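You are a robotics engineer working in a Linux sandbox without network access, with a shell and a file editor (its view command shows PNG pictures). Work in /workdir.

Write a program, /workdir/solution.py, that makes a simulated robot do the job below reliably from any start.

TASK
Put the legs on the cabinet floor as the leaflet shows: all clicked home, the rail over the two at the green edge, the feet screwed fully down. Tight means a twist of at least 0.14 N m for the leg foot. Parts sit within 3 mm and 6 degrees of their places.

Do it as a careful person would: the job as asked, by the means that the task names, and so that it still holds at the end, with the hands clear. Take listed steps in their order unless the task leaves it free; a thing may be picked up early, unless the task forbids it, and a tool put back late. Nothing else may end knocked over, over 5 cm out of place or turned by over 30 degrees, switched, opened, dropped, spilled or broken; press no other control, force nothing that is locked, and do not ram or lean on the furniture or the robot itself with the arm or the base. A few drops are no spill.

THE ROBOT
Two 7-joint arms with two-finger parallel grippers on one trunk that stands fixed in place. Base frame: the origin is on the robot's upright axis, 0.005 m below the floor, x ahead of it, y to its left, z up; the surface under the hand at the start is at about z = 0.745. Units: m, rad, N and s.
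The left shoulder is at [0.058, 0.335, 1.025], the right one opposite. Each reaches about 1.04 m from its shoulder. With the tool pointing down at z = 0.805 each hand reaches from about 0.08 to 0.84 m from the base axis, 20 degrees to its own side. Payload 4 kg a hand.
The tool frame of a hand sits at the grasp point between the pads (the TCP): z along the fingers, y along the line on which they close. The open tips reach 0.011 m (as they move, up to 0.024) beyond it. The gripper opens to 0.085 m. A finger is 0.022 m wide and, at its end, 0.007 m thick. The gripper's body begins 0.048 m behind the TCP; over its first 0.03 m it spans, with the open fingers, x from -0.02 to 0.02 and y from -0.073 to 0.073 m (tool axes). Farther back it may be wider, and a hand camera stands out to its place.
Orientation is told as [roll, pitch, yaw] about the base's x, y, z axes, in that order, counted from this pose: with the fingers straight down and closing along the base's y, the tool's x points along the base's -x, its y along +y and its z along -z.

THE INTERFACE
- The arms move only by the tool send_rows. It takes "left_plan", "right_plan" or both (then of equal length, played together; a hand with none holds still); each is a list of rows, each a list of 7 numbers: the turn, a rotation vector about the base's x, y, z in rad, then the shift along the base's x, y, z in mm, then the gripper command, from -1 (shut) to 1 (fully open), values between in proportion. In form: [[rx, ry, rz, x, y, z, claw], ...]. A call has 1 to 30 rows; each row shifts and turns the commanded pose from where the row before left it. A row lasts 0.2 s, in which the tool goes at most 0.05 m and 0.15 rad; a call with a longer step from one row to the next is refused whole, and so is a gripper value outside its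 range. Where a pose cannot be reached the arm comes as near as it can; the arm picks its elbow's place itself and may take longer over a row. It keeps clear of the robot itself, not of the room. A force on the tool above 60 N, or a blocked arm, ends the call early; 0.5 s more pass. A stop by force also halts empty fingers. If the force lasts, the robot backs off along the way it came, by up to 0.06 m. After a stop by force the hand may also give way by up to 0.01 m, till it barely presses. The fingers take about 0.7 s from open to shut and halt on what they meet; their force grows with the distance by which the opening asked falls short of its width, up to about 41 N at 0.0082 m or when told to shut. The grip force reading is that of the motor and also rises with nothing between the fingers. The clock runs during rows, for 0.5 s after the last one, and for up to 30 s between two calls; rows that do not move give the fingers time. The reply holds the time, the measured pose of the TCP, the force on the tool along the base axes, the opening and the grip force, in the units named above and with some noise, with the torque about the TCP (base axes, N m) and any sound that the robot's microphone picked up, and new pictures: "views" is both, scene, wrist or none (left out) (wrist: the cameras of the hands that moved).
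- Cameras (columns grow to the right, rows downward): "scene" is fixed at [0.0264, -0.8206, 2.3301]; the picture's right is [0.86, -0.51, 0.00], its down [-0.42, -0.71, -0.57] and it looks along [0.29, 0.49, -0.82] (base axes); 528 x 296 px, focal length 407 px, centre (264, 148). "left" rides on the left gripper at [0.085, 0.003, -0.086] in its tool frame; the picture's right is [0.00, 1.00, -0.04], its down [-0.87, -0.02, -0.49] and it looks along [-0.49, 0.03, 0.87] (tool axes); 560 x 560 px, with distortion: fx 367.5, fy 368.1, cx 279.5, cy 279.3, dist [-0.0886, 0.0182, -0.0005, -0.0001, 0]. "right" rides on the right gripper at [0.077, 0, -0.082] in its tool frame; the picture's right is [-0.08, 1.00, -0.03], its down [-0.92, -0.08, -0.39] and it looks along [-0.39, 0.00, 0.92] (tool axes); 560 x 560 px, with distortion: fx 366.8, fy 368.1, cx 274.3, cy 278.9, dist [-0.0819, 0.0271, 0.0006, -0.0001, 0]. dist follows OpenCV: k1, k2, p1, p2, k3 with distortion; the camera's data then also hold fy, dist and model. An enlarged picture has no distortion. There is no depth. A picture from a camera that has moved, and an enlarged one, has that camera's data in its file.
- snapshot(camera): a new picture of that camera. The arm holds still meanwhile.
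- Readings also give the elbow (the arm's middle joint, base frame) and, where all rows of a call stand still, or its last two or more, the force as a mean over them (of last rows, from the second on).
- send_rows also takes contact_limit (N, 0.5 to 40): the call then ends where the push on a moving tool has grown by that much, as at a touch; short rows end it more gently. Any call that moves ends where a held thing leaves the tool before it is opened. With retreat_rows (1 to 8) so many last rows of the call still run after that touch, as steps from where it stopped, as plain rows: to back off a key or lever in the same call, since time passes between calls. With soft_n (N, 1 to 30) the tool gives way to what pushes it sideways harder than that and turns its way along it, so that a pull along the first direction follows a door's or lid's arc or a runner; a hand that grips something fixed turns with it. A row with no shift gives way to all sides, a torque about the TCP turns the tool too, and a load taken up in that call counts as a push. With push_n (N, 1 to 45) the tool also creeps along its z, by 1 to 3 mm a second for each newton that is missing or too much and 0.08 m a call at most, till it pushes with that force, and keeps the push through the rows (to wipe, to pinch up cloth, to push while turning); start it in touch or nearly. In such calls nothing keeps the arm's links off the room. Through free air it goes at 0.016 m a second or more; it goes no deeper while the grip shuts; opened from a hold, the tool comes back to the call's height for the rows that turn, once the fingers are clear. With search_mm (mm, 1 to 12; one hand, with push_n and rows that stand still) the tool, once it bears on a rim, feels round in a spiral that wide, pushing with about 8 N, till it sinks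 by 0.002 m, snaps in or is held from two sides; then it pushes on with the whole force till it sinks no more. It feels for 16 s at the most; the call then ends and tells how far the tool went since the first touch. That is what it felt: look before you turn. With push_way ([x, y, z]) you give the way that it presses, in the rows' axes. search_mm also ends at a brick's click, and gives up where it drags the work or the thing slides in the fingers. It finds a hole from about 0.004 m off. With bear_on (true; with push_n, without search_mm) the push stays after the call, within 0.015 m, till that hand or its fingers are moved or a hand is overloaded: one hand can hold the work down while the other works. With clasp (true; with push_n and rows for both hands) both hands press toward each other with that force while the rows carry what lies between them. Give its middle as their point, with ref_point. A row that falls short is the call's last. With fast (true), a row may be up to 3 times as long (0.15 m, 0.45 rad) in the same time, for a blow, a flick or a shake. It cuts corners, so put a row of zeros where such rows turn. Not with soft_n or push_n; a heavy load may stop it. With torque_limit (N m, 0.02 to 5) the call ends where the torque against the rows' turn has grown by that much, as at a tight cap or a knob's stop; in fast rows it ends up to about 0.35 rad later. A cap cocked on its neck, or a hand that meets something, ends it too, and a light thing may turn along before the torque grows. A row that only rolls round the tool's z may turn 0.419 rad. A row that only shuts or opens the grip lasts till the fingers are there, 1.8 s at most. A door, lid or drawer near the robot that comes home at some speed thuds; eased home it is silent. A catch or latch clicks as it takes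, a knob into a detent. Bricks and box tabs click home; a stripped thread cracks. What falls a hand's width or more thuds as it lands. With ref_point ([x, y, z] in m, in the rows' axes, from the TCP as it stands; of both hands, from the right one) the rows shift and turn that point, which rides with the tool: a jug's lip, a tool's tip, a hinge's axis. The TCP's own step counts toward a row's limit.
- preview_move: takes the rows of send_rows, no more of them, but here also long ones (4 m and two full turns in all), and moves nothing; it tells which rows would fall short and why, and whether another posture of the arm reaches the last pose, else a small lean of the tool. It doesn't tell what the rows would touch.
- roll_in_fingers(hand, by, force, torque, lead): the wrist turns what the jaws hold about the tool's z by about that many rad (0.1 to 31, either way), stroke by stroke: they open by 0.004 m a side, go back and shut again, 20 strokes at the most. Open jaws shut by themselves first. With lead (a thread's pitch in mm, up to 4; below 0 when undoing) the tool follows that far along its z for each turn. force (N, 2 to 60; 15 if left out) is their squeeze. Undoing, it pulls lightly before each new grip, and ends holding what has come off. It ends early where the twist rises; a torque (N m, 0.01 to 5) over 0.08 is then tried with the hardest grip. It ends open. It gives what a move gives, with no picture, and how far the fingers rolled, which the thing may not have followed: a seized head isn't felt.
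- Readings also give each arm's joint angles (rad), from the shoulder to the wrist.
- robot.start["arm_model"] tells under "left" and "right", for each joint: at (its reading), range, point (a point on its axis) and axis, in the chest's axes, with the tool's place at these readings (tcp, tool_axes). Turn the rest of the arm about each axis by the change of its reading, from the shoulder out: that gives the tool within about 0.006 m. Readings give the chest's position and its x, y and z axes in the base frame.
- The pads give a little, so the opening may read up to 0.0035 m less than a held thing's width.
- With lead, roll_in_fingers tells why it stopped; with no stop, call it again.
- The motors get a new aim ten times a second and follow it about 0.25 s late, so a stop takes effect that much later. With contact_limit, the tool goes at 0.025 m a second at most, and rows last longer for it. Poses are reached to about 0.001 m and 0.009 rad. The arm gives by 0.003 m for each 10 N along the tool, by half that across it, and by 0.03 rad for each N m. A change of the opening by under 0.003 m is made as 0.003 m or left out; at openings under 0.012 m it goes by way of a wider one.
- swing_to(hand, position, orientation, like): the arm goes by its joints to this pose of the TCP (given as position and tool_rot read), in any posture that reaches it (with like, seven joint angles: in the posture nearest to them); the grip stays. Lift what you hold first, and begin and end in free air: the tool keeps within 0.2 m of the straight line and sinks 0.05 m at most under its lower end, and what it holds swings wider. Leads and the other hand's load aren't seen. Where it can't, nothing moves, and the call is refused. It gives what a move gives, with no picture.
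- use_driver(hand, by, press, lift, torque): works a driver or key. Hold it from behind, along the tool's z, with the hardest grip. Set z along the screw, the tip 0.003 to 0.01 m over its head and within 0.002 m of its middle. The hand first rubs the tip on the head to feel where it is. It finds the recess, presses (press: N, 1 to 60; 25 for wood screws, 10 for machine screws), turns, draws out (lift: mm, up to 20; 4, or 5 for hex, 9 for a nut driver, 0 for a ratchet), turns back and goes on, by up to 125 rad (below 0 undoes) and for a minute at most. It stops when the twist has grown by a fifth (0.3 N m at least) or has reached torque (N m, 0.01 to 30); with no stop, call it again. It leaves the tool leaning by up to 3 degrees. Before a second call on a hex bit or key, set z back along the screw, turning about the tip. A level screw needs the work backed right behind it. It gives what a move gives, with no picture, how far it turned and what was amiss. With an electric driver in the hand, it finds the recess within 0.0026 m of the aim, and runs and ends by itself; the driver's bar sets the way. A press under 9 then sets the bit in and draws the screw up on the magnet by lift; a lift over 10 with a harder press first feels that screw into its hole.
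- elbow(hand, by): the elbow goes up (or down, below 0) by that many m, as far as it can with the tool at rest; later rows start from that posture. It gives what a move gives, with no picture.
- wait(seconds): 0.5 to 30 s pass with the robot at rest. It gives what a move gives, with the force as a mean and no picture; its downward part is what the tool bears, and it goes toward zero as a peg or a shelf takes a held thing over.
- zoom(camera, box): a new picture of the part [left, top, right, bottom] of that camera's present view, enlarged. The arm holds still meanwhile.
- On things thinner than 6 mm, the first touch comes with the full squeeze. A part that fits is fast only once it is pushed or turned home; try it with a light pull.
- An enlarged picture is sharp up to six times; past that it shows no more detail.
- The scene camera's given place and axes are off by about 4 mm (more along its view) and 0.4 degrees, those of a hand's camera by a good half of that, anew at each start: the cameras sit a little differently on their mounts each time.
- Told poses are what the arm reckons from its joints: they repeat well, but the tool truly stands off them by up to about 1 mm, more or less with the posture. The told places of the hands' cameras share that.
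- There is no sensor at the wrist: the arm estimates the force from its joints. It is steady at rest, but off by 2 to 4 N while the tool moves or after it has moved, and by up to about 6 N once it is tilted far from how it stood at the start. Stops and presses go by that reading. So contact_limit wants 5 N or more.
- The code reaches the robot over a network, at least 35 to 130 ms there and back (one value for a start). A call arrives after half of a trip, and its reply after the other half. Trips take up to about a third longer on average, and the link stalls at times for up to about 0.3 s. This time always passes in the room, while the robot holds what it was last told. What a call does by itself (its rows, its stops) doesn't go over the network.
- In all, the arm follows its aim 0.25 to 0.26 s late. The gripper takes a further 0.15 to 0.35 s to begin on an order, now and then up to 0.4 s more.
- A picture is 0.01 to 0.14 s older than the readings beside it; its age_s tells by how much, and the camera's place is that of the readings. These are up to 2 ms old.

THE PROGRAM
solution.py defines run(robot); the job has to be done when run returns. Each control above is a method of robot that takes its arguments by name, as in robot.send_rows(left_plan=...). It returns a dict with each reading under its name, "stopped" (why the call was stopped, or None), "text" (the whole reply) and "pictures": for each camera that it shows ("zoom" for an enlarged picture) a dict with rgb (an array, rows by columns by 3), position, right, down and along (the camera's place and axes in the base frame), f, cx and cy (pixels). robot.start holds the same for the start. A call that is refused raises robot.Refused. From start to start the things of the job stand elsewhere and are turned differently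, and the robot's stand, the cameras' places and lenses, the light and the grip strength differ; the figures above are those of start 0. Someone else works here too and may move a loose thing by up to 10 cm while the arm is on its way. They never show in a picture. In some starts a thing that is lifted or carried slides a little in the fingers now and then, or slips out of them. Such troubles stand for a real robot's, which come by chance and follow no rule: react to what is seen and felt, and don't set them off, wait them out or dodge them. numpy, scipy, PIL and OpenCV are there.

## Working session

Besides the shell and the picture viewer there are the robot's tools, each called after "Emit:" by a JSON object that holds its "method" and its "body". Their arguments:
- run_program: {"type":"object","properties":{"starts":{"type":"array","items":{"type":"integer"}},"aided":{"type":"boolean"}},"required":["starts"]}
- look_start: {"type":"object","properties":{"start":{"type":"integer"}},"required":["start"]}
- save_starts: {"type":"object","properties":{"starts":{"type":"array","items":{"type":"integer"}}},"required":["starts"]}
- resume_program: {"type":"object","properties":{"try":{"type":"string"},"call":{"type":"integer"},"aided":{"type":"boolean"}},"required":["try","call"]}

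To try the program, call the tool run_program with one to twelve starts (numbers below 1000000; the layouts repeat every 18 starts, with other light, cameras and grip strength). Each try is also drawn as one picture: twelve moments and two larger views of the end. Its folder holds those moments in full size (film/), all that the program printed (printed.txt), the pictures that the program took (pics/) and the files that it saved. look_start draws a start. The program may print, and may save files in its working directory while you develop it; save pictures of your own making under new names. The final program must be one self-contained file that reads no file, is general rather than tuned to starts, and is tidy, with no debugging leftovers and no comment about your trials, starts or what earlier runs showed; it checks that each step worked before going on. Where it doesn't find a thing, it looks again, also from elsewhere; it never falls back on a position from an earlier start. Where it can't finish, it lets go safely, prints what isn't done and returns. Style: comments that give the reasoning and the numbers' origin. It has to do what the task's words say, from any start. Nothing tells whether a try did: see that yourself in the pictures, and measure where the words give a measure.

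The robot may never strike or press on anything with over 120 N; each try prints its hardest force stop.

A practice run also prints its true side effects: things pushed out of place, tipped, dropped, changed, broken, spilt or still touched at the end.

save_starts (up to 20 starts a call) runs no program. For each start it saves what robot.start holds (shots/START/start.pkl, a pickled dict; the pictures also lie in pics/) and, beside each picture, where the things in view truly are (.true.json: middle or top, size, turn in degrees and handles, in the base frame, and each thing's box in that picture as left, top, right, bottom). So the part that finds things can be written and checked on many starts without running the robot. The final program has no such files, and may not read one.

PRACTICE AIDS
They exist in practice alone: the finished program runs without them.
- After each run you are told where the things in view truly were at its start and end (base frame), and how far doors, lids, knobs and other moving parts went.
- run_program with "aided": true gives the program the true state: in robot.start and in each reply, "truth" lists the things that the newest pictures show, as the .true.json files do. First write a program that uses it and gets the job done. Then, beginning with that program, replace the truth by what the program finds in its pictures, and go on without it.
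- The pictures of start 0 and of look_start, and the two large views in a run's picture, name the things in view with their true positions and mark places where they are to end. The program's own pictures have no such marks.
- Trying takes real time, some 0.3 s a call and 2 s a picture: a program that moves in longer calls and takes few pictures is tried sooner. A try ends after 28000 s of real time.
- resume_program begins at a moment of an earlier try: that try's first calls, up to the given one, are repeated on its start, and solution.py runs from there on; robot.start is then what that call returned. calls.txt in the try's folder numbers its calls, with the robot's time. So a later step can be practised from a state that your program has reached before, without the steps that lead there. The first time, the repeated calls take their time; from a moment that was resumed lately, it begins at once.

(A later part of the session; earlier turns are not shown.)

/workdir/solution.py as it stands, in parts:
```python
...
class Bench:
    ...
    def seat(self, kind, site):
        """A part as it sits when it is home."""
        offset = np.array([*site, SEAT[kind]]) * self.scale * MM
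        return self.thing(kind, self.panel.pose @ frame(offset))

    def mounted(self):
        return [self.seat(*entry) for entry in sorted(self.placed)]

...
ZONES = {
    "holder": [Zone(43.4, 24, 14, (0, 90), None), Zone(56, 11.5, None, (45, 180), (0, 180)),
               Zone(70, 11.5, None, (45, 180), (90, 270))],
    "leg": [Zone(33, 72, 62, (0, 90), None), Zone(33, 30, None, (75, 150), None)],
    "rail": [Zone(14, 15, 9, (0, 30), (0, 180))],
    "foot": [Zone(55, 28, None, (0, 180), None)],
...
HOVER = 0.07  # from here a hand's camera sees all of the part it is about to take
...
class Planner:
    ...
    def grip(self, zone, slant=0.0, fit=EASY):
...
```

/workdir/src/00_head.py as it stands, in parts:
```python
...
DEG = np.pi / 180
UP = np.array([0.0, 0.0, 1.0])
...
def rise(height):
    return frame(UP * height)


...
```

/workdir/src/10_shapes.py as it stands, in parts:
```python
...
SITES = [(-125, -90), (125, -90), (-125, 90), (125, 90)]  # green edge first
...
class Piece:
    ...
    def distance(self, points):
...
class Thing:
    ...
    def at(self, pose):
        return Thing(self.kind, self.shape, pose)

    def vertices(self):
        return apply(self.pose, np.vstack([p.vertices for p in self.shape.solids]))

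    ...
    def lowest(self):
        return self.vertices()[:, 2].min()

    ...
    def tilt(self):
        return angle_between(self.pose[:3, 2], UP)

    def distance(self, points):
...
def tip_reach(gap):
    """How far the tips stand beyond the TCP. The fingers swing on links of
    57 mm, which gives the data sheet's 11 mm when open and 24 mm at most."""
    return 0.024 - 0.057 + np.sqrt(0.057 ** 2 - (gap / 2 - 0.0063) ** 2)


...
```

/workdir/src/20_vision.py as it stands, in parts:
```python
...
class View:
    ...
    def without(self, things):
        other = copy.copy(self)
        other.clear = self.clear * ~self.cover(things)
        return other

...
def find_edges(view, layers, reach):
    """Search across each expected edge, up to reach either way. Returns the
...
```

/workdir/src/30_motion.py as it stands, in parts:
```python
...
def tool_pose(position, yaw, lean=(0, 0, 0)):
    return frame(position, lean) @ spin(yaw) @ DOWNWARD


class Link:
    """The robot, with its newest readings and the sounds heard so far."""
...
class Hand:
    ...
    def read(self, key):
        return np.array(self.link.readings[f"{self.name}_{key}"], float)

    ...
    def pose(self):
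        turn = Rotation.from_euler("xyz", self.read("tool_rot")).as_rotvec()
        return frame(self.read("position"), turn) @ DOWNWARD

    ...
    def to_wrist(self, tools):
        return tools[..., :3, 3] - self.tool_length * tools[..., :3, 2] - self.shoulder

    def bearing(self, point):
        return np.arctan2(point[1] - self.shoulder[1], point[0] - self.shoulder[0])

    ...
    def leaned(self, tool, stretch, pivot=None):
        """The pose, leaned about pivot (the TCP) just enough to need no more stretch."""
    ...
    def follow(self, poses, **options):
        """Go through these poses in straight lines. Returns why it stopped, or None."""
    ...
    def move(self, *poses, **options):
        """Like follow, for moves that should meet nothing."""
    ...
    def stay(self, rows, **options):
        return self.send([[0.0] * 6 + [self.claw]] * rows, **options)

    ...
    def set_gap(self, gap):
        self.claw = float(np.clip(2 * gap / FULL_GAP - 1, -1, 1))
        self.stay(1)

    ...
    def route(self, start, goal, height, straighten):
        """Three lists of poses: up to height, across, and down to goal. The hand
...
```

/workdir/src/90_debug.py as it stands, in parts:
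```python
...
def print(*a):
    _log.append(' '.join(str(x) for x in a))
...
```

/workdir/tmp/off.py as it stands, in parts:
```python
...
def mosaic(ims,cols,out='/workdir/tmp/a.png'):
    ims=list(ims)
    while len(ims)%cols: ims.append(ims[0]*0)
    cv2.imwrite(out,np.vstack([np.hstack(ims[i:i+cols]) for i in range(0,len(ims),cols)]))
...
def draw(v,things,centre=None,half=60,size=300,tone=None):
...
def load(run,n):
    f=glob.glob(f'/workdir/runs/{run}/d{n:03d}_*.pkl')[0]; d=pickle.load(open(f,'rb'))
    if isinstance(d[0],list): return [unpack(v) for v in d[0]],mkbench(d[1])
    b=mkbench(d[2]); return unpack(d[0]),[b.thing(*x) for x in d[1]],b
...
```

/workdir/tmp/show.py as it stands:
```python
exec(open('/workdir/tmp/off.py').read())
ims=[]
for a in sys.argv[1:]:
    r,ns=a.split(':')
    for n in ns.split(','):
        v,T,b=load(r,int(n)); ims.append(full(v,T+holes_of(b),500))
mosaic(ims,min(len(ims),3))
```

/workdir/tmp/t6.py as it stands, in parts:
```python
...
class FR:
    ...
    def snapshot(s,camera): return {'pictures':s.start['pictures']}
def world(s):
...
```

```bash
cd /workdir && cat > lg <<'EOF'
#!/bin/bash
grep -v -e '^Not done' -e '^      ' -e patch -e '\]     \[' -e 'placed?' -e leaflet -e '\] rail' runs/$1_start$2/log.txt | sed -E 's/None //; s/  +/ /g; s/\[\("(left|right) joints allow[^]]*\]\),? ?//; s/; the commanded pose is now the measured one//; s/stopped in row [0-9]+ \((left|right) hand\): //; s/\[ /[/g; s/([0-9]\.[0-9]{3})[0-9]/\1/g' | cut -c1-${3:-200}
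EOF
./lg 012 1 170 | grep -v -e PARTS -e grasp -e '\] gap' -e 'look again' -e after -e eased -e STOPPED -e residual -e 'HEARD snap' | head -120
```

```text
[52] feel right 0.758 0.756 [-2.3 0.1 0.3]
[59] feel left 0.757 0.756 [-1.7 -0.8 0. ]
[61] panel [0.557 0.034 0.757] 88.1 1.058 [array([1.629, 3.257, -7.747]), array([0.780, -0.280, -2.762])]
[89] PLAN 153.0 left holder [0.684 0.327 0.755] slant 0.0 to (-125, 90) cost -16.0
[99] in hand holder 0.85 (-0.4 -0.7 0.3 0.0 -0.1 -0.1) firm 0.85 slid 0.82 (-0.6 -0.7 0.7 0.1 -1.1 0.1) ERR [-0.4 0.7 -0.1] tilt 0.7/1
[99] track panel [1.333 0.289] -0.018 0.858
[101] lower True 9.0 [-1.5 0.2] [-3.2 -0.1 0.4] []
[102] push 45 {'search_mm': 5} it sank and bears again, or is held from two sides [0.657 0.163 0.784] [-5.1 -1.9 1.9] ['snap'] 196.2 ('the left tool went since the first 
[104] short -3.4
[109] track panel [-1.037 0.018] -0.037 1.0
[109] height holder (-125, 90) 0.843 0.238
[109] PLAN 202.3 right holder [0.784 -0.324 0.755] slant 7.5 to (125, 90) cost -15.0
[119] in hand holder 0.82 (-0.2 -0.3 -0.1 -0.0 -0.1 -0.0) firm 0.82 slid 0.82 (-0.1 -0.3 -0.1 -0.2 -1.0 -0.1) ERR [0.3 -0. 0.1] tilt 0.1/0
[119] track panel [0.503 -0.941] 0.003 0.990
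[121] lower True 5.9 [-0.629 -0.146] [-0.3 0.3 -2.5] []
[122] push 45 {'search_mm': 5} it sank and bears again, or is held from two sides [0.646 -0.102 0.788] [-2.7 -0.6 -1.5] ['snap'] 237.8 ('the right tool went since the fir
[123] short -0.211
[128] track panel [-0.095 -0.304] -0.054 1.0
[128] height holder (125, 90) 0.818 0.603
[128] PLAN 243.2 left holder [0.418 -0.249 0.755] slant -7.5 to (-125, -90) cost -13.3
[137] in hand holder 0.86 (0.1 0.1 0.2 0.0 0.0 0.1) firm 0.86 slid 0.87 (0.0 0.1 0.4 -0.0 0.1 0.1) ERR [0.2 0.3 0.1] tilt 0.4/0
[137] track panel [0.307 1.072] 0.041 0.824
[139] lower True 8.5 [-0.954 -0.065] [-2.2 -0.5 -3. ] []
[140] push 45 {'search_mm': 5} it sank and bears again, or is held from two sides [0.468 0.168 0.788] [-1.3 -1.1 -1.3] ['snap'] 273.5 ('the left tool went since the first
[141] short 0.040
[146] track panel [-0.649 0.640] 0.068 0.961
[146] height holder (-125, -90) 0.783 0.413
[146] PLAN 279.3 left holder [0.804 0.416 0.755] slant 7.5 to (125, -90) cost -12.1
[153] in hand holder 0.81 (-0.5 -0.3 0.1 0.0 -0.0 -0.1) firm 0.81 slid 0.83 (-0.6 -0.3 0.2 0.1 0.1 -0.1) ERR [-0.2 0.6 -0.1] tilt 0.6/1
[153] track panel [-0.277 -0.903] -0.113 0.972
[156] lower True 7.7 [-0.434 0.087] [-2.8 -1. -0.1] []
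[157] push 45 {'search_mm': 5} it sank and bears again, or is held from two sides [0.453 -0.092 0.785] [-0.8 -0.2 -1.1] ['snap'] 308.4 ('the left tool went since the firs
[158] short -2.7
[163] track panel [-2.1 1.1] -0.508 0.921
[163] height holder (125, -90) 0.727 0.098
[163] PLAN 315.4 right leg [0.663 -0.297 0.793] slant 15.0 to (-125, 90) cost -15.9
[172] in hand leg 0.83 (0.2 -0.1 0.0 0.1 0.2 0.2) firm 0.83 slid 0.93 (-0.1 -0.3 -0.6 -0.0 0.7 0.0) ERR [0.2 -0.1 0.2] tilt 0.3/0
[174] in hand leg 1.00 (-0.3 -0.1 -1.1 -0.1 0.4 -0.1) firm 0.00 slid 1.00 (-0.3 -0.1 -1.1 -0.1 0.4 -0.1) ERR [0.1 -0.4 1. ] tilt 0.8/0
[174] track panel [1.183 0.044] 0.074 0.906
[176] lower True 2.5 [0.043 0.241] [-1.6 0.2 1.1] []
[176] short 2.5
[177] push 45 {'soft_n': 4} the arm was blocked [0.654 0.160 0.854] [-2.8 -1.2 1.6] ['snap'] 344.5 ('stops so far', 1)]
[183] track panel [-0.223 0.728] -0.140 0.924
[183] height leg (-125, 90) 0.940 3.9
Looking again, because the leg stands 4 mm over its seat.
[235] track panel [3.6 -0.2] -0.016 0.856
[235] FINISH 423.9 left leg (-125, 90)
[239] track panel [0.323 0.188] -0.014 0.885
[239] height leg (-125, 90) 0.561 3.1
[243] push 45 {'soft_n': 4} [0.657 0.163 0.853 ] [-4.6 -0.1 41.7] [] 454.2 ('stops so far', 1)]
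[247] push 45 {'soft_n': 4} [0.657 0.163 0.851] [-5.7 0.5 45.6] [] 459.5 ('stops so far', 1)]
[255] track panel [-0.309 -0.395] 0.012 0.939
[255] height leg (-125, 90) 0.63 1.7
[255] PLAN 467.4 right leg [0.745 -0.173 0.759] slant -67.5 to (125, 90) cost -11.3
[264] in hand leg 0.92 (-0.4 -0.3 -0.1 -0.0 -0.0 0.1) firm 0.92 slid 0.96 (0.0 -0.1 -1.1 -0.0 -1.2 0.0) ERR [-0.1 0.2 -0.2] tilt 0.4/0
[266] in hand leg 0.88 (0.3 -0.2 -0.1 -0.0 0.0 -0.0) firm 0.88 slid 0.94 (0.7 -0.1 -1.0 -0.0 -1.0 -0.2) ERR [0.4 -0.2 0.3] tilt 0.1/0
[266] track panel [0.018 -0.888] 0.081 0.763
[268] lower True 1.6 [0.438 -0.27 ] [-1.3 -2.5 3.6] []
[268] short 1.6
[271] FINISH 499.1 right leg (125, 90)
[273] track panel [0.401 0.813 ] -0.226 0.899
[273] height leg (125, 90) 0.725 2.7
[277] push 45 {'soft_n': 4} [0.645 -0.101 0.853] [-4. -1.7 43.1] ['snap'] 512.3 ('stops so far', 1)]
[285] track panel [-0.236 -0.276] 0.097 0.889
[285] height leg (125, 90) 0.686 2.0
[285] PLAN 520.0 left leg [0.826 0.275 0.759] slant -97.5 to [0.527 0.035 0.779] cost 6.2
[295] in hand leg 0.98 (0.7 -0.2 0.2 0.0 0.0 0.3) firm 0.98 slid 1.00 (0.5 -0.2 1.1 0.0 -0.9 0.5) ERR [0.1 0.2 0.4] tilt 85.9/84
[297] lower True 1.092 [0.784 0.115] [-0.4 -0.3 0.8] []
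[300] PLAN 554.9 right leg [0.527 0.035 0.779] slant 45.0 to (-125, -90) cost -10.8
[310] in hand leg 1.00 (0.5 -0.5 0.2 -0.0 -0.0 -0.2) firm 1.00 slid 1.00 (0.2 -0.6 0.8 -0.1 -1.0 -0.7) ERR [-0.1 -0.3 0.9] tilt 0.3/1
[312] in hand leg 1.00 (0.1 -0.5 0.0 0.0 -0.0 0.1) firm 1.00 slid 1.00 (0.1 -0.4 -0.2 0.0 -0.7 0.3) ERR [-0.7 0.2 0.3] tilt 0.2/1
[312] track panel [-0.569 0.362] 0.035 1.0
[314] lower True 2.4 [-0.873 0.157] [-0.7 -3.6 1.6] []
[314] short 2.4
[317] FINISH 586.6 right leg (-125, -90)
[320] track panel [0.512 0.150] 0.083 0.893
[320] height leg (-125, -90) 0.736 3.1
[324] push 45 {'soft_n': 4} [0.467 0.171 0.854] [-2.3 -3.9 42.8] ['snap'] 599.5 ('stops so far', 1)]
[332] track panel [0.219 1.429] -0.027 0.739
[332] height leg (-125, -90) 0.61 3.1
[332] PLAN 607.0 right leg [0.565 0.391 0.759] slant -97.5 to [0.527 0.035 0.779] cost 7.6
[339] in hand leg 0.91 (-0.4 0.1 -0.1 -0.0 -0.0 -0.2) firm 0.91 slid 0.78 (-0.5 -0.1 -0.2 0.0 1.0 0.2) ERR [-0.3 0.3 -0.6] tilt 86.1/87
[341] lower True 0.530 [-0.435 0.519] [0.9 -0.6 0.2] []
[344] PLAN 636.5 left leg [0.527 0.035 0.779] slant 45.0 to (125, -90) cost -9.4
[353] in hand leg 1.00 (1.0 -0.3 0.1 0.0 -1.6 0.3) firm 0.67 slid 1.00 (1.0 -0.3 0.1 0.0 -1.6 0.3) ERR [0.1 0.6 -2.1] tilt 1.2/0
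[355] in hand leg 0.95 (1.3 0.2 0.4 0.0 2.7 0.5) firm 0.70 slid 0.95 (1.3 0.2 0.4 0.0 2.7 0.5) ERR [0.2 -1.4 -0.6] tilt 1.4/0
[355] track panel [-1.390 -1.172] -0.107 0.973
[357] lower True 20.3 [-0.510 0.212] [-1.6 -2.3 0.2] []
[358] push 10 {'search_mm': 5} it sank and bears again, or is held from two sides [0.461 -0.083 0.854] [-0.4 -2.2 1.9] [] 671.1 ('the left tool went since the first touch
[359] short 0.860
[362] FINISH 676.1 left leg (125, -90)
[364] track panel [0.810 -0.872] 0.082 0.882
[364] height leg (125, -90) 0.730 3.2
[368] push 45 {'soft_n': 4} [0.454 -0.092 0.854] [-3. 2.3 42.5] ['snap'] 688.5 ('stops so far', 1)]
[376] track panel [-0.169 0.265] 0.041 0.866
[376] height leg (125, -90) 0.777 1.6
[376] PLAN 696.2 right rail [0.564 -0.430 0.749 ] slant 0.0 to (0, -90) cost -11.6
[386] in hand rail 0.95 (0.0 0.1 0.2 -0.0 -0.1 0.3) firm 0.95 slid 0.95 (-0.0 0.0 0.2 -0.0 -0.5 0.4) ERR [0.3 0.6 -0.4] tilt 0.4/1
[386] track panel [0.647 0.095] -0.090 0.603
[388] lower True 0.071 [0.318 1.009] [-0.3 -1. 0. ] []
[388] short 0.071
[393] track panel [0.730 -0.777] 0.269 0.791
[393] height rail (0, -90) 0.691 -0.567
[393] PLAN 726.8 left foot [0.528 -0.232 0.755] slant 7.5 to (-125, 90) cost -15.9
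[403] in hand foot 1.00 (-1.3 0.1 1.6 -0.1 1.8 -0.1) firm 0.77 slid 1.00 (-1.3 0.1 1.6 -0.1 1.8 -0.1) ERR [0.1 0.4 -0.9] tilt 1.7/0
[403] track panel [-0.3 1.6] -0.226 0.805
[405] lower True 4.6 [-0.66 -0.255] [-0.6 -0.7 0.8] []
[405] short 4.6
[408] FINISH 759.2 left foot (-125, 90)
[410] track panel [-0.365 -0.020] -0.083 0.793
[410] height foot (-125, 90) 0.739 4.8
[414] screw the twist at the wrist rose to the torque asked for 15.2 [0.657 0.162 0.894 ] [0.26 -0.2 0.02] []
[419] track panel [-1.048 -0.200] 0.011 0.882
[419] height foot (-125, 90) 0.747 -2.0
[419] PLAN 843.7 right foot [0.575 -0.323 0.755] slant 0.0 to (125, 90) cost -15.0
[429] in hand foot 1.00 (-1.7 0.1 1.0 -0.0 2.5 -0.1) firm 0.63 slid 1.00 (-1.7 0.1 1.0 -0.0 2.5 -0.1) ERR [-0.4 -0.3 -1.1] tilt 2.7/0
[429] track panel [1.273 -1.239] 0.066 0.690
[431] lower True 10.3 [0.163 1.166] [1.3 -1.7 -0.5] []
[431] short 10.3
[432] screw the twist at the wrist rose to the torque asked for 14.9 [0.650 -0.099 0.900] [0.12 0.28 0.14] []
```

```bash
cd /workdir && cat > tmp/hist.py <<'EOF'
import sys,glob,pickle,numpy as np
run=sys.argv[1]; xy=np.array([float(sys.argv[2]),float(sys.argv[3])]); last=None
for f in sorted(glob.glob(f'/workdir/runs/{run}/d*.pkl')):
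    d=pickle.load(open(f,'rb'))[-1]
    s=' '.join(f"{t['name'][-4:]}{t['centre']}T{t['tilt']}" for t in d['truth'] if np.linalg.norm(t['centre'][:2]-xy)<0.03 and t['centre'][2]<0.885)
    if s and s!=last: print(f.split('/')[-1][1:-4],s); last=s
EOF
python3 tmp/hist.py 012_start1 0.646 -0.101; echo; python3 tmp/hist.py 012_start3 0.673 -0.039;  grep -n -B1 'pic 0\(3[0-9]\|[4-7][0-9]\)_height' runs/012_start1/log.txt | grep -v '^--' | cut -c1-70 | paste - - | sed 's/  */ /g'
```

```text
007_load lder[0.648, -0.1, 0.81]T0
009_height lder[0.648, -0.102, 0.767]T0
017_height lder[0.645, -0.102, 0.767]T0
028_load lder[0.645, -0.102, 0.767]T0  leg[0.645, -0.101, 0.875]T0
030_height lder[0.645, -0.102, 0.767]T0  leg[0.645, -0.102, 0.82]T0
031_height lder[0.645, -0.102, 0.767]T0  leg[0.645, -0.102, 0.819]T0
049_load lder[0.645, -0.102, 0.773]T2  leg[0.646, -0.104, 0.826]T2
060_height lder[0.646, -0.101, 0.772]T2  leg[0.648, -0.1, 0.825]T2 foot[0.649, -0.099, 0.877]T2
061_survey lder[0.646, -0.101, 0.772]T2  leg[0.648, -0.1, 0.825]T2
062_height lder[0.646, -0.101, 0.772]T2  leg[0.648, -0.1, 0.825]T2 foot[0.649, -0.099, 0.877]T2
063_height lder[0.646, -0.101, 0.772]T2  leg[0.647, -0.1, 0.825]T2 foot[0.649, -0.099, 0.877]T2

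012_load lder[0.679, -0.038, 0.818]T0
014_height lder[0.679, -0.039, 0.774]T0
018_height lder[0.676, -0.04, 0.774]T0
022_height lder[0.673, -0.039, 0.774]T0
031_load lder[0.673, -0.039, 0.774]T0  leg[0.672, -0.038, 0.881]T0
033_height lder[0.673, -0.039, 0.774]T0  leg[0.673, -0.039, 0.827]T0
034_height lder[0.673, -0.039, 0.774]T0  leg[0.673, -0.039, 0.825]T0
058_height lder[0.673, -0.039, 0.775]T2  leg[0.675, -0.039, 0.827]T2 foot[0.676, -0.038, 0.878]T2
061_height lder[0.673, -0.039, 0.775]T2  leg[0.675, -0.038, 0.827]T2 foot[0.676, -0.038, 0.878]T2
065_height lder[0.673, -0.039, 0.775]T2  leg[0.674, -0.038, 0.827]T2 foot[0.676, -0.038, 0.878]T2
219-[273] height leg (125, 90) 0.7253 2.7	220: pic 030_height
229-[285] height leg (125, 90) 0.6863 2.0	230: pic 031_height
257-[320] height leg (-125, -90) 0.7363 3.1	258: pic 038_height
267-[332] height leg (-125, -90) 0.61 3.1	268: pic 039_height
295-[364] height leg (125, -90) 0.7303 3.2	296: pic 046_height
305-[376] height leg (125, -90) 0.7778 1.6	306: pic 047_height
320-[393] height rail (0, -90) 0.691 -0.5672	321: pic 051_height
336-[410] height foot (-125, 90) 0.7391 4.8	337: pic 055_height
342-[419] height foot (-125, 90) 0.7473 -2.0	343: pic 056_height
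358-[437] height foot (125, 90) 0.1868 11.3	359: pic 060_height
392-[491] height foot (125, 90) 0.4891 -3.2	393: pic 062_height
398-[500] height foot (125, 90) 0.5275 -1.7	399: pic 063_height
413-[516] height foot (-125, -90) 0.6413 2.7	414: pic 067_height
419-[525] height foot (-125, -90) 0.6154 -0.5256	420: pic 068_height
434-[539] height foot (125, -90) 0.8043 5.3	435: pic 072_height
440-[548] height foot (125, -90) 0.7253 -1.0109	441: pic 073_height
```

```bash
cd /workdir && sed -i 's/    if s and s!=last: print(f.split(.\/.)\[-1\]\[1:-4\],s); last=s/    if s and s!=last: print("\\n"+f.split("\/")[-1][1:-4],s,end=" "); last=s\n    elif s: print(f.split("\/")[-1][1:4],end=" ")/' tmp/hist.py && python3 tmp/hist.py 012_start1 0.646 -0.101 | sed -n 7,8p; echo; python3 tmp/hist.py 012_start3 0.673 -0.039 | sed -n 8,9p; grep -e PLAN -e FINISH -e 'pic 0[345]' -e STOPPED -e HEARD runs/012_start3/log.txt | sed -n '/034_height/,/058_h/p' | grep -v snap | cut -c1-120 | sed 's/  */ /g' | tr '\n' ' ' | sed 's/\[\([0-9]*\)\] /\n\1 /g'; echo; grep -e PLAN -e FINISH -e 'pic 0[345]' -e STOPPED -e HEARD runs/012_start1/log.txt | sed -n '/031_height/,/049_l/p' | grep -v snap | cut -c1-120 | sed 's/  */ /g' | tr '\n' ' ' | sed 's/\[\([0-9]*\)\] /\n\1 /g'
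```

```text
031_height lder[0.645, -0.102, 0.767]T0  leg[0.645, -0.102, 0.819]T0 032 033 034 035 036 037 038 039 040 041 042 043 044 045 046 047 048 
049_load lder[0.645, -0.102, 0.773]T2  leg[0.646, -0.104, 0.826]T2 050 051 052 053 054 055 056 057 058 059 

034_height lder[0.673, -0.039, 0.774]T0  leg[0.673, -0.039, 0.825]T0 035 036 037 038 039 040 041 042 043 044 045 046 047 048 049 050 051 052 053 054 055 056 057 
058_height lder[0.673, -0.039, 0.775]T2  leg[0.675, -0.039, 0.827]T2 foot[0.676, -0.038, 0.878]T2 059 060 
 pic 034_height 
360 PLAN 654.0 left leg [0.7253 0.3469 0.7676] slant -52.5 to (-125, -90) cost -11.7  pic 035_again  pic 036_load  pic 037_load  pic 038_site 
377 FINISH 689.1 left leg (-125, -90)  pic 039_height  pic 040_height 
391 PLAN 707.6 left leg [0.6956 0.4565 0.7677] slant -67.5 to (125, -90) cost -8.4  pic 041_again  pic 042_load  pic 043_load  pic 044_site 
406 FINISH 731.6 left leg (125, -90)  pic 045_height  pic 046_height 
423 PLAN 764.1 right rail [ 0.5867 -0.4588 0.7573] slant 0.0 to (0, -90) cost -12.3  pic 047_again  pic 048_load  pic 049_site 
435 STOPPED stopped in row 2 (right hand): it sank and bears again, or is held from two sides; the commanded pose is n  pic 050_height 
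441 PLAN 796.0 left foot [0.5142 0.4959 0.764 ] slant 0.0 to (-125, 90) cost -16.6  pic 051_again  pic 052_load  pic 053_site  pic 054_height 
460 PLAN 936.9 right foot [ 0.56 -0.1951 0.764 ] slant 0.0 to (125, 90) cost -14.8  pic 055_again  pic 056_load  pic 057_site  pic 058_height 
 pic 031_height 
285 PLAN 520.0 left leg [0.826 0.2751 0.7598] slant -97.5 to [0.5278 0.0352 0.7796] cost 6.2  pic 032_again  pic 033_load 
300 PLAN 554.9 right leg [0.5278 0.0352 0.7796] slant 45.0 to (-125, -90) cost -10.8  pic 034_again  pic 035_load  pic 036_load  pic 037_site 
317 FINISH 586.6 right leg (-125, -90)  pic 038_height  pic 039_height 
332 PLAN 607.0 right leg [0.5651 0.3919 0.7599] slant -97.5 to [0.5278 0.0352 0.7796] cost 7.6  pic 040_again  pic 041_load 
344 PLAN 636.5 left leg [0.5278 0.0352 0.7796] slant 45.0 to (125, -90) cost -9.4  pic 042_again  pic 043_load  pic 044_load  pic 045_site 
358 STOPPED stopped in row 2 (left hand): it sank and bears again, or is held from two sides; the commanded pose is no 
362 FINISH 676.1 left leg (125, -90)  pic 046_height  pic 047_height 
376 PLAN 696.2 right rail [ 0.5643 -0.4304 0.749 ] slant 0.0 to (0, -90) cost -11.6  pic 048_again  pic 049_load 
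```

```bash
cd /workdir && ./lg 012 3 170 | sed -n '/PLAN.*rail/,$p' | grep -v -e PARTS -e grasp -e after -e eased -e STOPPED -e residual -e 'HEARD snap' | head -70
```

```text
[423] PLAN 764.1 right rail [0.586 -0.458 0.757] slant 0.0 to (0, -90) cost -12.3
[427] look again rail 0.966 1.0 [-0.106 0.181 0. ] 0.088
[430] gap 0.014 0.014 [1.2 1. -0.6]
[432] in hand rail 1.00 (-0.0 -0.1 0.1 0.0 -0.0 -0.1) firm 1.00 slid 1.00 (0.0 -0.1 0.1 0.1 -0.0 -0.1) ERR [-0.8 -1. -0.1] tilt 0.6/0
[432] track panel [0.490 1.259 ] -0.109 0.740
[434] lower True 21.9 [0.222 -0.186] [0.2 0.3 -1.6] []
[435] push 10 {'search_mm': 5} it sank and bears again, or is held from two sides [0.481 0.082 0.870] [0.4 0. -1.4] [] 788.8 ('the right tool went since the first touch',
[436] short -0.022
[441] track panel [-0.513 -0.819] 0.123 0.900
[441] height rail (0, -90) 0.779 0.680
[441] PLAN 796.0 left foot [0.514 0.495 0.764 ] slant 0.0 to (-125, 90) cost -16.6
[446] look again foot 1.0 0.833 [0.179 -0.295 0. ] 0.096
[449] gap 0.057 0.056 [0.1 -1.6 -0.1]
[451] in hand foot 0.85 (-0.0 -0.1 0.1 -0.0 0.0 -0.0) firm 0.85 slid 0.85 (-0.6 -0.3 0.7 0.1 1.6 0.0) ERR [-0.8 -0.2 -0.6] tilt 0.2/0
[451] track panel [1.348 -0.43 ] 0.107 0.833
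[453] lower True 8.3 [-0.104 -0.166] [2. -2.1 1.9] []
[453] short 8.3
[454] screw 15.7 [0.662 0.219 0.903 ] [-0.06 0.03 -0.23] []
[455] screw the twist at the wrist rose to the torque asked for 6.8 [0.663 0.219 0.902] [0.26 0.04 -0.07] []
[460] track panel [-0.891 0.599] -0.079 0.841
[460] height foot (-125, 90) 0.705 -1.447
[460] PLAN 936.9 right foot [0.56 -0.195 0.764 ] slant 0.0 to (125, 90) cost -14.8
[464] look again foot 0.941 0.844 [0.277 0.114 0. ] -0.215
[467] gap 0.057 0.056 [1.1 0.8 -0.2]
[469] in hand foot 1.00 (-1.6 0.1 1.4 0.1 2.0 -0.2) firm 0.70 slid 1.00 (-1.6 0.1 1.4 0.1 2.0 -0.2) ERR [-1.8 -0. -1.5] tilt 1.7/0
[469] track panel [0.553 -0.030] -0.122 0.842
[472] lower True 7.7 [-0.072 0.056] [-0.3 0.9 1.9] []
[472] short 7.7
[473] screw 15.4 [0.676 -0.037 0.904] [-0.06 0.33 0.04] []
[474] screw the twist at the wrist rose to the torque asked for 7.1 [0.677 -0.037 0.902] [-0.43 0.36 -0.22] []
[479] track panel [-0.174 -0.388] 0.130 0.839
[479] height foot (125, 90) 0.213 -2.8
Looking again, because the foot does not sit at its place.
[533] track panel [-0.5 4.2] -0.035 0.814
[533] FINISH 1150.2 right foot (125, 90)
[535] track panel [0.954 -0.380] -0.034 0.830
[535] height foot (125, 90) 0.5 -4.5
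[538] gap 0.056 0.056 [-0.3 -0.3 1.3]
[539] screw the twist at the wrist rose to the torque asked for 0.035 [0.673 -0.038 0.896 ] [-0.22 -0.07 0.09] []
[544] track panel [0.242 0.199] 0.015 0.838
[544] height foot (125, 90) 0.707 -3.4
[544] PLAN 1194.0 left foot [0.537 0.368 0.764 ] slant 0.0 to (-125, -90) cost -14.1
[548] look again foot 1.0 0.844 [0.424 -0.516 0. ] -0.062
[551] gap 0.057 0.056 [-0.3 -0.5 0.3]
[553] in hand foot 0.85 (0.0 0.0 0.1 0.0 0.0 -0.0) firm 0.85 slid 0.89 (-1.1 0.0 0.3 0.0 1.8 -0.1) ERR [-0.6 0. -0.3] tilt 0.3/0
[553] track panel [-1.347 0.392 ] 0.007 0.979
[555] lower True 8.7 [0.147 -0.708] [1. -2.5 1.6] []
[555] short 8.7
[556] screw 16.4 [0.476 0.213 0.903] [0.15 -0.16 0.03] []
[557] screw the twist at the wrist rose to the torque asked for 5.6 [0.476 0.212 0.902] [0.07 0.29 -0.08] []
[562] track panel [-0.802 -0.045] -0.044 0.828
[562] height foot (-125, -90) 0.810 -1.7
[562] PLAN 1322.0 left foot [0.447 0.402 0.764 ] slant -7.5 to (125, -90) cost -11.8
[565] look again foot 1.0 0.909 [-0.313 -0.561 0. ] 0.172
[568] gap 0.057 0.056 [-0.2 -1. 2.8]
[570] in hand foot 0.89 (0.3 -0.4 0.3 0.0 0.0 -0.0) firm 0.89 slid 1.00 (-0.7 -0.2 0.7 0.0 1.9 -0.0) ERR [-0.6 0.5 -0.6] tilt 0.3/0
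[570] track panel [0.791 -0.548] 0.069 0.904
[572] lower True 8.2 [-0.195 -0.167] [1.9 -2.8 0.5] []
[572] short 8.2
[575] FINISH 1346.1 left foot (125, -90)
[577] track panel [-0.455 0.280] 0.015 0.914
[577] height foot (125, -90) 0.910 8.1
[580] gap 0.056 0.056 [-0.9 -1. 0.8]
[581] screw 16.1 [0.486 -0.046 0.902] [0.45 0.08 -0.09] []
[582] screw the twist at the wrist rose to the torque asked for 6.3 [0.486 -0.045 0.901] [0.16 0.11 -0.05] []
[587] track panel [0.767 -0.574] -0.068 0.647
[587] height foot (125, -90) 0.797 -1.6
All parts are home and the feet are tight.
```

```bash
cd /workdir && python3 tmp/show.py 012_start3:48,55,56,58,54 012_start1:49
```

```text
(no output)
```

View /workdir/tmp/a.png

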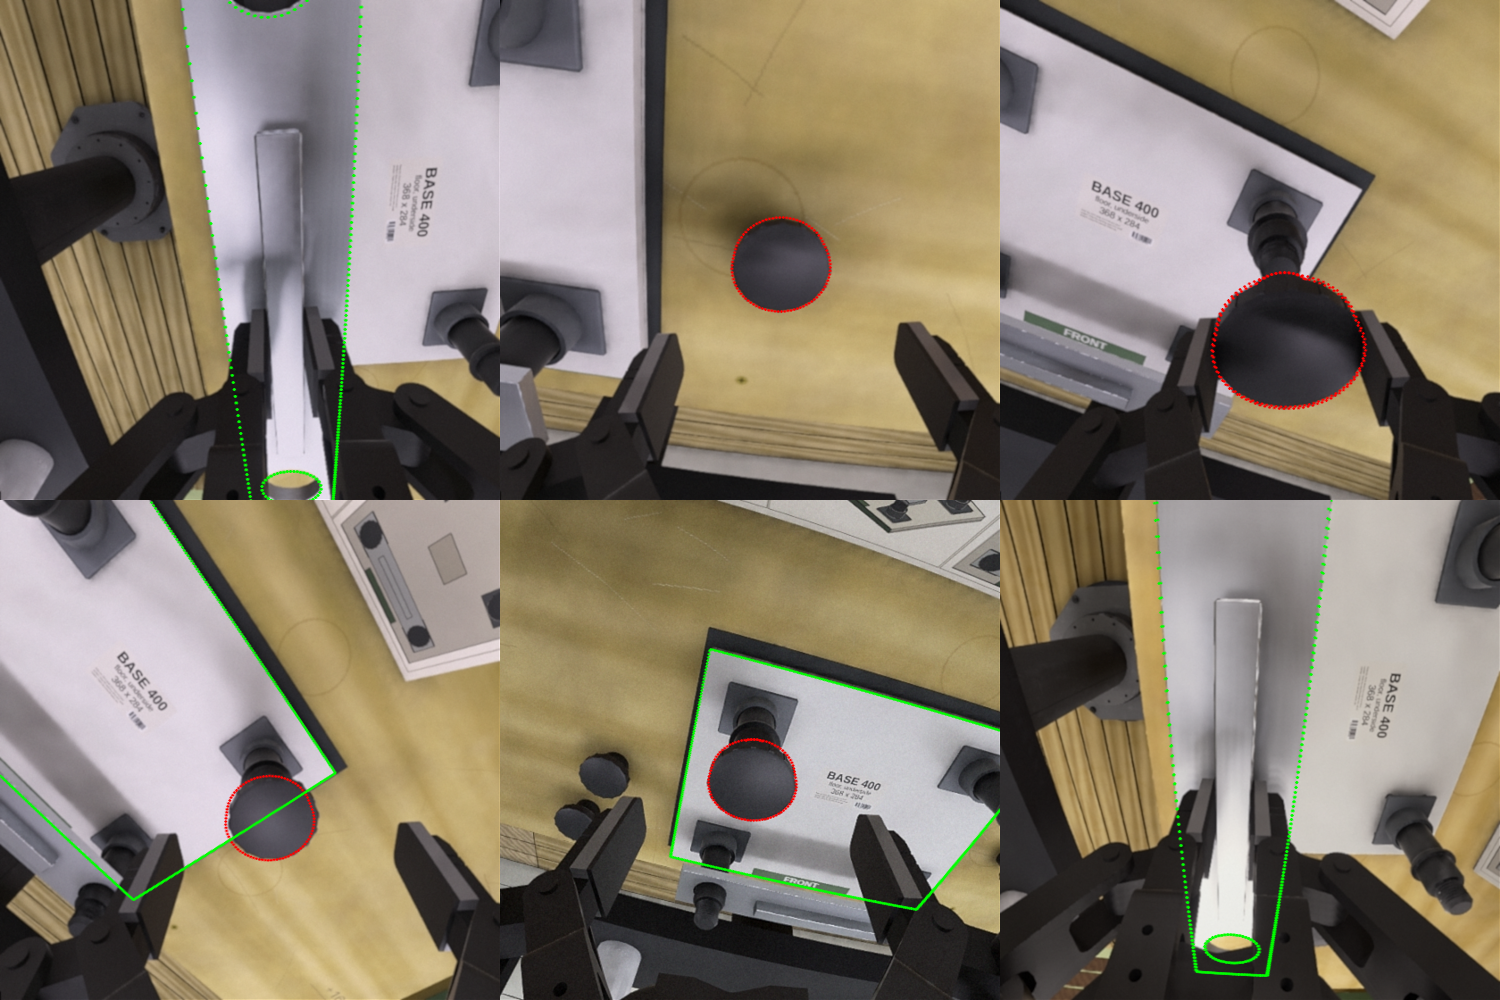

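```bash
cd /workdir && cat > tmp/x1.py <<'EOF'

np.set_printoptions(suppress=True, precision=4)
def note(*a): pass
def run(robot):
    link = Link(robot); hand = Hand(link, "right")
    def show(t):
        print(t, link.readings["time"], hand.pose()[:3, 3], hand.read("contact_force"), hand.read("torque"), link.sounds)
    def truth():
        print([(t['name'][-4:], t['centre'], t['tilt']) for t in robot.snapshot(camera="scene")["truth"] + robot.snapshot(camera="right")["truth"] if norm(np.array(t['centre'][:2]) - (0.674, -0.039)) < 0.03][:3])
    p = np.array([0.675, -0.038, 0.8956])
    tool = tool_pose(p + UP * tip_reach(0), hand.bearing(p) + np.pi)
    print(hand.full_stretch, norm(hand.to_wrist(tool)), hand.tool_length)
    hand.set_gap(0)
    hand.move(*itertools.chain(*hand.route(hand.pose(), rise(0.015) @ tool, 1.0, False)))
    hand.follow([rise(-0.01) @ tool], contact_limit=6); show("touch")
    for i in range(3):
        hand.stay(5, push_n=45, push_way=[0, 0, -1], soft_n=3); show("push")
    for i in range(3):
        hand.stay(5, push_n=1, push_way=[0, 0, -1], soft_n=3); show("release")
    hand.move(hand.leaned(rise(0.07) @ tool, hand.full_stretch - 0.01)); show("up")
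    truth()
EOF
cat src/00_head.py src/10_shapes.py src/20_vision.py src/30_motion.py tmp/x1.py > solution.py
cat > tmp/t7.py <<'EOF'
exec(open('/workdir/tmp/off.py').read())
print(open('/workdir/tmp/t6.py').read()[:1500])
EOF
python3 tmp/t7.py
```

```text
from off import *
from tr import truth
class FR:
    class Refused(Exception): pass
    def __init__(s,st): s.start=st
    def snapshot(s,camera): return {'pictures':s.start['pictures']}
def world(s):
    st=pickle.load(open(f'/workdir/shots/{s}/start.pkl','rb')); link=Link(FR(st)); hands=[Hand(link,n) for n in ('left','right')]
    T=truth(s); P=[t for t in T if 'panel' in t['name']][0]; sc=P['size'][0]/0.368
    pose=frame((*P['centre'][:2],P['foot_top_z'][1]),UP*P['yaw']*DEG)
    B=Bench.__new__(Bench); B.scale=sc; B.shapes=make_shapes(sc); B.panel=B.thing('panel',pose); B.table=pose[2,3]-0.016*sc-0.003; B.area=pose@rise(B.table-pose[2,3]); B.mat=[]; B.placed=set(); B.fast=set()
    L=[t for t in T+truth((s+18)%36)+(list(data(s%18)['truth'].values()) if s%18<13 else []) if t['name']=='leaflet']
    if L: L=L[0]; w,dp,h=L['size']; base=frame((*L['centre'][:2],B.table),UP*L['yaw']*DEG)@frame((0,-dp/2,0))
    else: w=0.42; base=B.area@frame((0,0.25,0))
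    B.leaflet=[Thing('leaflet',leaflet_shape(w/0.42),base@frame(rotvec=(60*DEG,0,0)))]
    B.loose=[B.thing(NAMES[t['name']],spin(t['yaw']*DEG)@pitch(-t['tilt']*DEG)).set_on(np.array([*t['centre'][:2],B.table])) for t in T if t['name'] in NAMES]
    return B,hands
def play(B,hands,kinds=ORDER):
    PL=Planner(B,hands); out=[]
    for kind in kinds:
        n=0
        while B.open_sites(kind) and n<14:
            n+=1
            try: p=PL.next_plan(kind)
            except Mishap as m: out.append('FAIL '+str(m)+str([t.middle(
```

Emit:
{"method": "resume_program", "body": {"try": "012_start3", "call": 589, "aided": true}}

```text
start 3: the program ran to its end; ended at 1497 s after 14 calls; force stops 0; side effects: none; picture: runs/013_start3/film.png
truly, at the start (base frame, m): plinth rail middle [0.587, -0.459, 0.757], turned 179.0 degrees; knock-in leg holder middle [0.841, -0.295, 0.764], turned 68.0 degrees; knock-in leg holder middle [0.442, -0.237, 0.764], turned 88.0 degrees; knock-in leg holder middle [0.639, 0.355, 0.764], turned -77.0 degrees; knock-in leg holder middle [0.669, -0.193, 0.764], turned -175.0 degrees; cabinet leg middle [0.726, 0.347, 0.768], turned -88.0 degrees; cabinet leg middle [0.844, -0.166, 0.768], turned 39.0 degrees; cabinet leg middle [0.697, 0.456, 0.768], turned 14.0 degrees; cabinet leg middle [0.689, -0.285, 0.768], turned -15.0 degrees; leg foot middle [0.515, 0.496, 0.764], turned 5.0 degrees; leg foot middle [0.56, -0.195, 0.764], turned -103.0 degrees; leg foot middle [0.538, 0.369, 0.764], turned -85.0 degrees; leg foot middle [0.448, 0.402, 0.764], turned 84.0 degrees; cabinet floor panel middle [0.584, 0.086, 0.758], turned -88.0 degrees
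truly, at the end (base frame, m): plinth rail middle [0.481, 0.083, 0.846], turned -88.0 degrees; knock-in leg holder middle [0.477, 0.212, 0.774], turned 92.0 degrees; knock-in leg holder middle [0.487, -0.046, 0.774], turned 92.0 degrees; knock-in leg holder middle [0.663, 0.219, 0.774], turned -88.0 degrees; knock-in leg holder middle [0.673, -0.039, 0.774], turned -88.0 degrees; cabinet leg middle [0.477, 0.212, 0.826], turned -58.0 degrees; cabinet leg middle [0.673, -0.039, 0.825], turned -71.0 degrees; cabinet leg middle [0.487, -0.046, 0.825], turned -124.0 degrees; cabinet leg middle [0.663, 0.219, 0.826], turned 81.0 degrees; leg foot middle [0.663, 0.22, 0.877], turned 127.0 degrees; leg foot middle [0.673, -0.039, 0.877], turned 60.0 degrees; leg foot middle [0.477, 0.212, 0.877], turned 53.0 degrees; leg foot middle [0.487, -0.046, 0.877], turned 175.0 degrees; cabinet floor panel middle [0.575, 0.086, 0.758], turned -88.0 degrees; leaflet middle [0.937, 0.162, 0.884], turned -89.0 degrees
0.732169096453144 0.7096659595215067 0.30950001615508843
touch 1486.0 [ 0.6749 -0.0379  0.9199] [1.6 0.2 0.5] [-0.26  0.4   0.07] []
push 1487.5 [ 0.6749 -0.0389  0.9188] [-4.9 -3.9 33.6] [-0.64  0.88  0.16] []
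push 1489.1 [ 0.672  -0.0393  0.9179] [-4.4 -2.1 44.2] [-0.31  0.56  0.08] []
push 1491.1 [ 0.6723 -0.0401  0.9182] [0.1 0.3 2. ] [-0.29  0.24  0.03] []
release 1492.6 [ 0.6724 -0.0399  0.9182] [ 1.3  0.5 -0.2] [-0.29  0.25  0.  ] []
release 1494.2 [ 0.6724 -0.0399  0.9182] [1.2 0.6 1. ] [-0.3   0.25  0.02] []
release 1495.7 [ 0.6724 -0.0399  0.9182] [1.4 0.7 1.5] [-0.31  0.25  0.01] []
up 1496.7 [ 0.6755 -0.0378  0.9889] [ 0.6  1.7 -2. ] [-0.25  0.2   0.03] []
[('lder', [0.673, -0.039, 0.774], 0), (' leg', [0.673, -0.039, 0.825], 0), ('foot', [0.673, -0.039, 0.877], 0)]
```

```bash
cd /workdir && sed -i 's/0.675, -0.038, 0.8956/0.648, -0.0995, 0.895/; s/(0.674, -0.039)/(0.647, -0.1)/' tmp/x1.py && cat src/00_head.py src/10_shapes.py src/20_vision.py src/30_motion.py tmp/x1.py > solution.py
cat > tmp/t7.py <<'EOF'
src=open('/workdir/tmp/t6.py').read(); exec(src[:src.index('def play')])
_,hands=world(1); h=hands[1]
v0,T0,b=load('012_start1',48); v1,T1,b=load('012_start1',49)
PL=Planner(b,hands); start=v0.tool@rise(HOVER); ld=T1[0].at(inv(v1.tool)@T1[0].pose)
way=[start]+PL.way(h,start,v1.tool,0.014,ld)
legs=[t for t in b.mounted() if t.kind=='leg']
for p in way:
    r=ld.at(p@ld.pose); print(p[:3,3], round(r.tilt()/DEG,1), round(r.lowest(),3), [round(r.distance(l.vertices()).min()*1000) for l in legs])
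for s in range(18):
    B,hands=world(s); out=[]
    for site in SITES:
        f=B.seat('foot',site); g=Planner(B,hands).grip(ZONES['foot'][0])
        out.append(round(1000*max(h.full_stretch-norm(h.to_wrist(rise(0.008)@f.pose@g.pose)) for h in hands)))
    print(s,min(out),end='; ')
EOF
cd tmp; python3 t7.py
```

```text
[ 0.566 -0.43   0.772] 0.4 0.736 [542, 554, 279, 290]
[ 0.566 -0.43   0.806] 0.4 0.769 [539, 551, 276, 287]
[ 0.566 -0.43   0.839] 0.4 0.802 [538, 550, 274, 285]
[ 0.566 -0.43   0.872] 0.4 0.836 [538, 550, 274, 286]
[ 0.558 -0.394  0.878] 0.4 0.841 [518, 505, 254, 241]
[ 0.55  -0.358  0.884] 0.4 0.847 [486, 451, 227, 191]
[ 0.542 -0.321  0.889] 0.4 0.852 [446, 393, 195, 137]
[ 0.534 -0.285  0.895] 0.4 0.858 [399, 338, 161, 83]
[ 0.526 -0.249  0.9  ] 0.4 0.864 [347, 284, 126, 29]
[ 0.518 -0.213  0.906] 0.4 0.869 [292, 235, 91, -3]
[ 0.51  -0.177  0.912] 0.4 0.875 [239, 191, 59, 6]
[ 0.501 -0.141  0.917] 0.4 0.88 [187, 155, 29, 50]
[ 0.493 -0.105  0.923] 0.4 0.886 [137, 132, 13, 90]
[ 0.485 -0.068  0.928] 0.4 0.892 [89, 108, 18, 122]
[ 0.477 -0.032  0.934] 0.4 0.897 [47, 103, 24, 144]
[0.469 0.004 0.94 ] 0.4 0.903 [30, 124, 29, 156]
[0.461 0.04  0.945] 0.4 0.908 [36, 155, 34, 157]
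0 45; 1 71; 2 23; 3 21; 4 42; 5 42; 6 49; 7 59; 8 56; 9 66; 10 16; 11 12; 12 67; 13 47; 14 102; 15 40; 16 54; 17 21; 
```

Emit:
{"method": "resume_program", "body": {"try": "012_start1", "call": 550, "aided": true}}

```text
start 1: the program ran to its end; ended at 1301 s after 14 calls; force stops 0; side effects: none; picture: runs/014_start1/film.png
truly, at the start (base frame, m): plinth rail middle [0.564, -0.431, 0.749], turned -6.0 degrees; knock-in leg holder middle [0.784, -0.325, 0.756], turned -66.0 degrees; knock-in leg holder middle [0.418, -0.25, 0.756], turned 173.0 degrees; knock-in leg holder middle [0.684, 0.327, 0.756], turned -62.0 degrees; knock-in leg holder middle [0.804, 0.416, 0.756], turned 126.0 degrees; cabinet leg middle [0.826, 0.274, 0.76], turned -134.0 degrees; cabinet leg middle [0.745, -0.175, 0.759], turned 97.0 degrees; cabinet leg middle [0.565, 0.391, 0.76], turned 174.0 degrees; cabinet leg middle [0.663, -0.298, 0.794], turned -75.0 degrees; leg foot middle [0.405, 0.473, 0.756], turned 168.0 degrees; leg foot middle [0.574, -0.324, 0.756], turned 129.0 degrees; leg foot middle [0.433, 0.377, 0.756], turned 62.0 degrees; leg foot middle [0.527, -0.233, 0.756], turned 18.0 degrees; cabinet floor panel middle [0.557, 0.034, 0.75], turned -92.0 degrees
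truly, at the end (base frame, m): plinth rail middle [0.462, 0.04, 0.841], turned 87.0 degrees; knock-in leg holder middle [0.645, -0.102, 0.767], turned -93.0 degrees; knock-in leg holder middle [0.467, 0.172, 0.767], turned -93.0 degrees; knock-in leg holder middle [0.657, 0.163, 0.767], turned -93.0 degrees; knock-in leg holder middle [0.455, -0.093, 0.767], turned 87.0 degrees; cabinet leg middle [0.467, 0.172, 0.819], turned -42.0 degrees; cabinet leg middle [0.645, -0.102, 0.819], turned -58.0 degrees; cabinet leg middle [0.455, -0.093, 0.819], turned 22.0 degrees; cabinet leg middle [0.657, 0.163, 0.819], turned -5.0 degrees; leg foot middle [0.455, -0.093, 0.872], turned -78.0 degrees; leg foot middle [0.644, -0.102, 0.872], turned -18.0 degrees; leg foot middle [0.467, 0.173, 0.872], turned -138.0 degrees; leg foot middle [0.657, 0.163, 0.872], turned -124.0 degrees; cabinet floor panel middle [0.556, 0.035, 0.75], turned -93.0 degrees; leaflet middle [0.903, -0.015, 0.871], turned -93.0 degrees
0.732240775262588 0.6673764149773703 0.30950008077543373
touch 1289.7 [ 0.6475 -0.0998  0.9194] [ 0.  -0.5  1.3] [0.17 0.13 0.27] []
push 1291.3 [ 0.6488 -0.1001  0.9157] [-7.6 -4.  33.9] [-0.21  0.48  0.31] []
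push 1292.8 [ 0.6445 -0.1023  0.9136] [-7.  -2.8 43.5] [0.12 0.25 0.24] []
push 1294.4 [ 0.6428 -0.1023  0.9131] [-2.2 -1.  44.4] [0.14 0.18 0.2 ] []
release 1296.0 [ 0.6403 -0.1035  0.9139] [3.5 1.2 3.4] [0.15 0.13 0.26] []
release 1297.5 [ 0.6399 -0.1037  0.914 ] [3.  1.  1.5] [0.15 0.16 0.25] []
release 1299.1 [ 0.6391 -0.1041  0.9141] [1.  0.6 2. ] [0.12 0.19 0.23] []
up 1300.8 [ 0.6485 -0.0998  0.989 ] [ 0.1  0.4 -0.9] [-0.03  0.09  0.17] []
[('lder', [0.645, -0.102, 0.767], 0), (' leg', [0.645, -0.102, 0.819], 0), ('lder', [0.645, -0.102, 0.767], 0)]
```

```bash
cd /workdir && cat > tmp/t8.py <<'EOF'
exec(open('/workdir/tmp/off.py').read())
kind=sys.argv[1]; ims=[]
for run in ['012_start%d'%s for s in range(4)]:
    for f in sorted(glob.glob(f'/workdir/runs/{run}/d*_load.pkl')):
        n=int(f.split('/')[-1][1:4]); v,T,b=load(run,n)
        if T[0].kind!=kind: continue
        t=T[1]; P,N,O,px=find_edges(v.without(b.mounted()),[[t]],0.003)
        a=np.degrees(np.arctan2(N@v.pose[:3,0],-N@v.pose[:3,1]))
        print(run[-1],n,v.hand_name[0],' '.join('%5.1f'%(1000*np.nanmedian(np.append(O[abs((a-c+180)%360-180)<22],np.nan))) for c in range(0,360,45)))
        ims.append(draw(v,[t],half=110,size=440))
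mosaic(ims[:3]+ims[-3:],3)
EOF
python3 -W ignore tmp/t8.py foot
```

```text
1 53 l   nan  -0.7   nan  -0.2  -0.8  -0.7   nan  -0.6
1 58 r  -0.9  -1.2   nan  -0.5  -0.5  -0.3   nan  -1.2
1 65 l  -0.0  -0.6   nan  -1.6   1.7  -0.0   2.2  -0.1
1 70 l  -0.5  -0.5   nan  -1.0   0.1  -0.6   nan   nan
2 54 r  -1.2  -0.6   nan  -0.1  -0.1   nan   nan  -1.1
2 61 r  -0.3  -0.1   nan   0.0  -0.2  -0.6   nan  -1.2
2 65 r  -1.1  -0.5   nan   0.8   0.4   0.1   nan  -1.7
2 70 r   0.1   nan   nan  -0.7  -0.2   0.2   nan   0.2
3 52 l  -0.1  -0.8   nan   nan  -0.7  -0.3   nan   0.2
3 56 r  -0.8  -0.7   nan  -0.7  -0.7  -0.7   nan  -0.9
3 63 l   nan  -0.6   nan  -0.3  -0.1  -0.1   nan  -0.3
3 67 l   nan  -0.2   nan  -0.8  -0.7  -0.6   nan   nan
```

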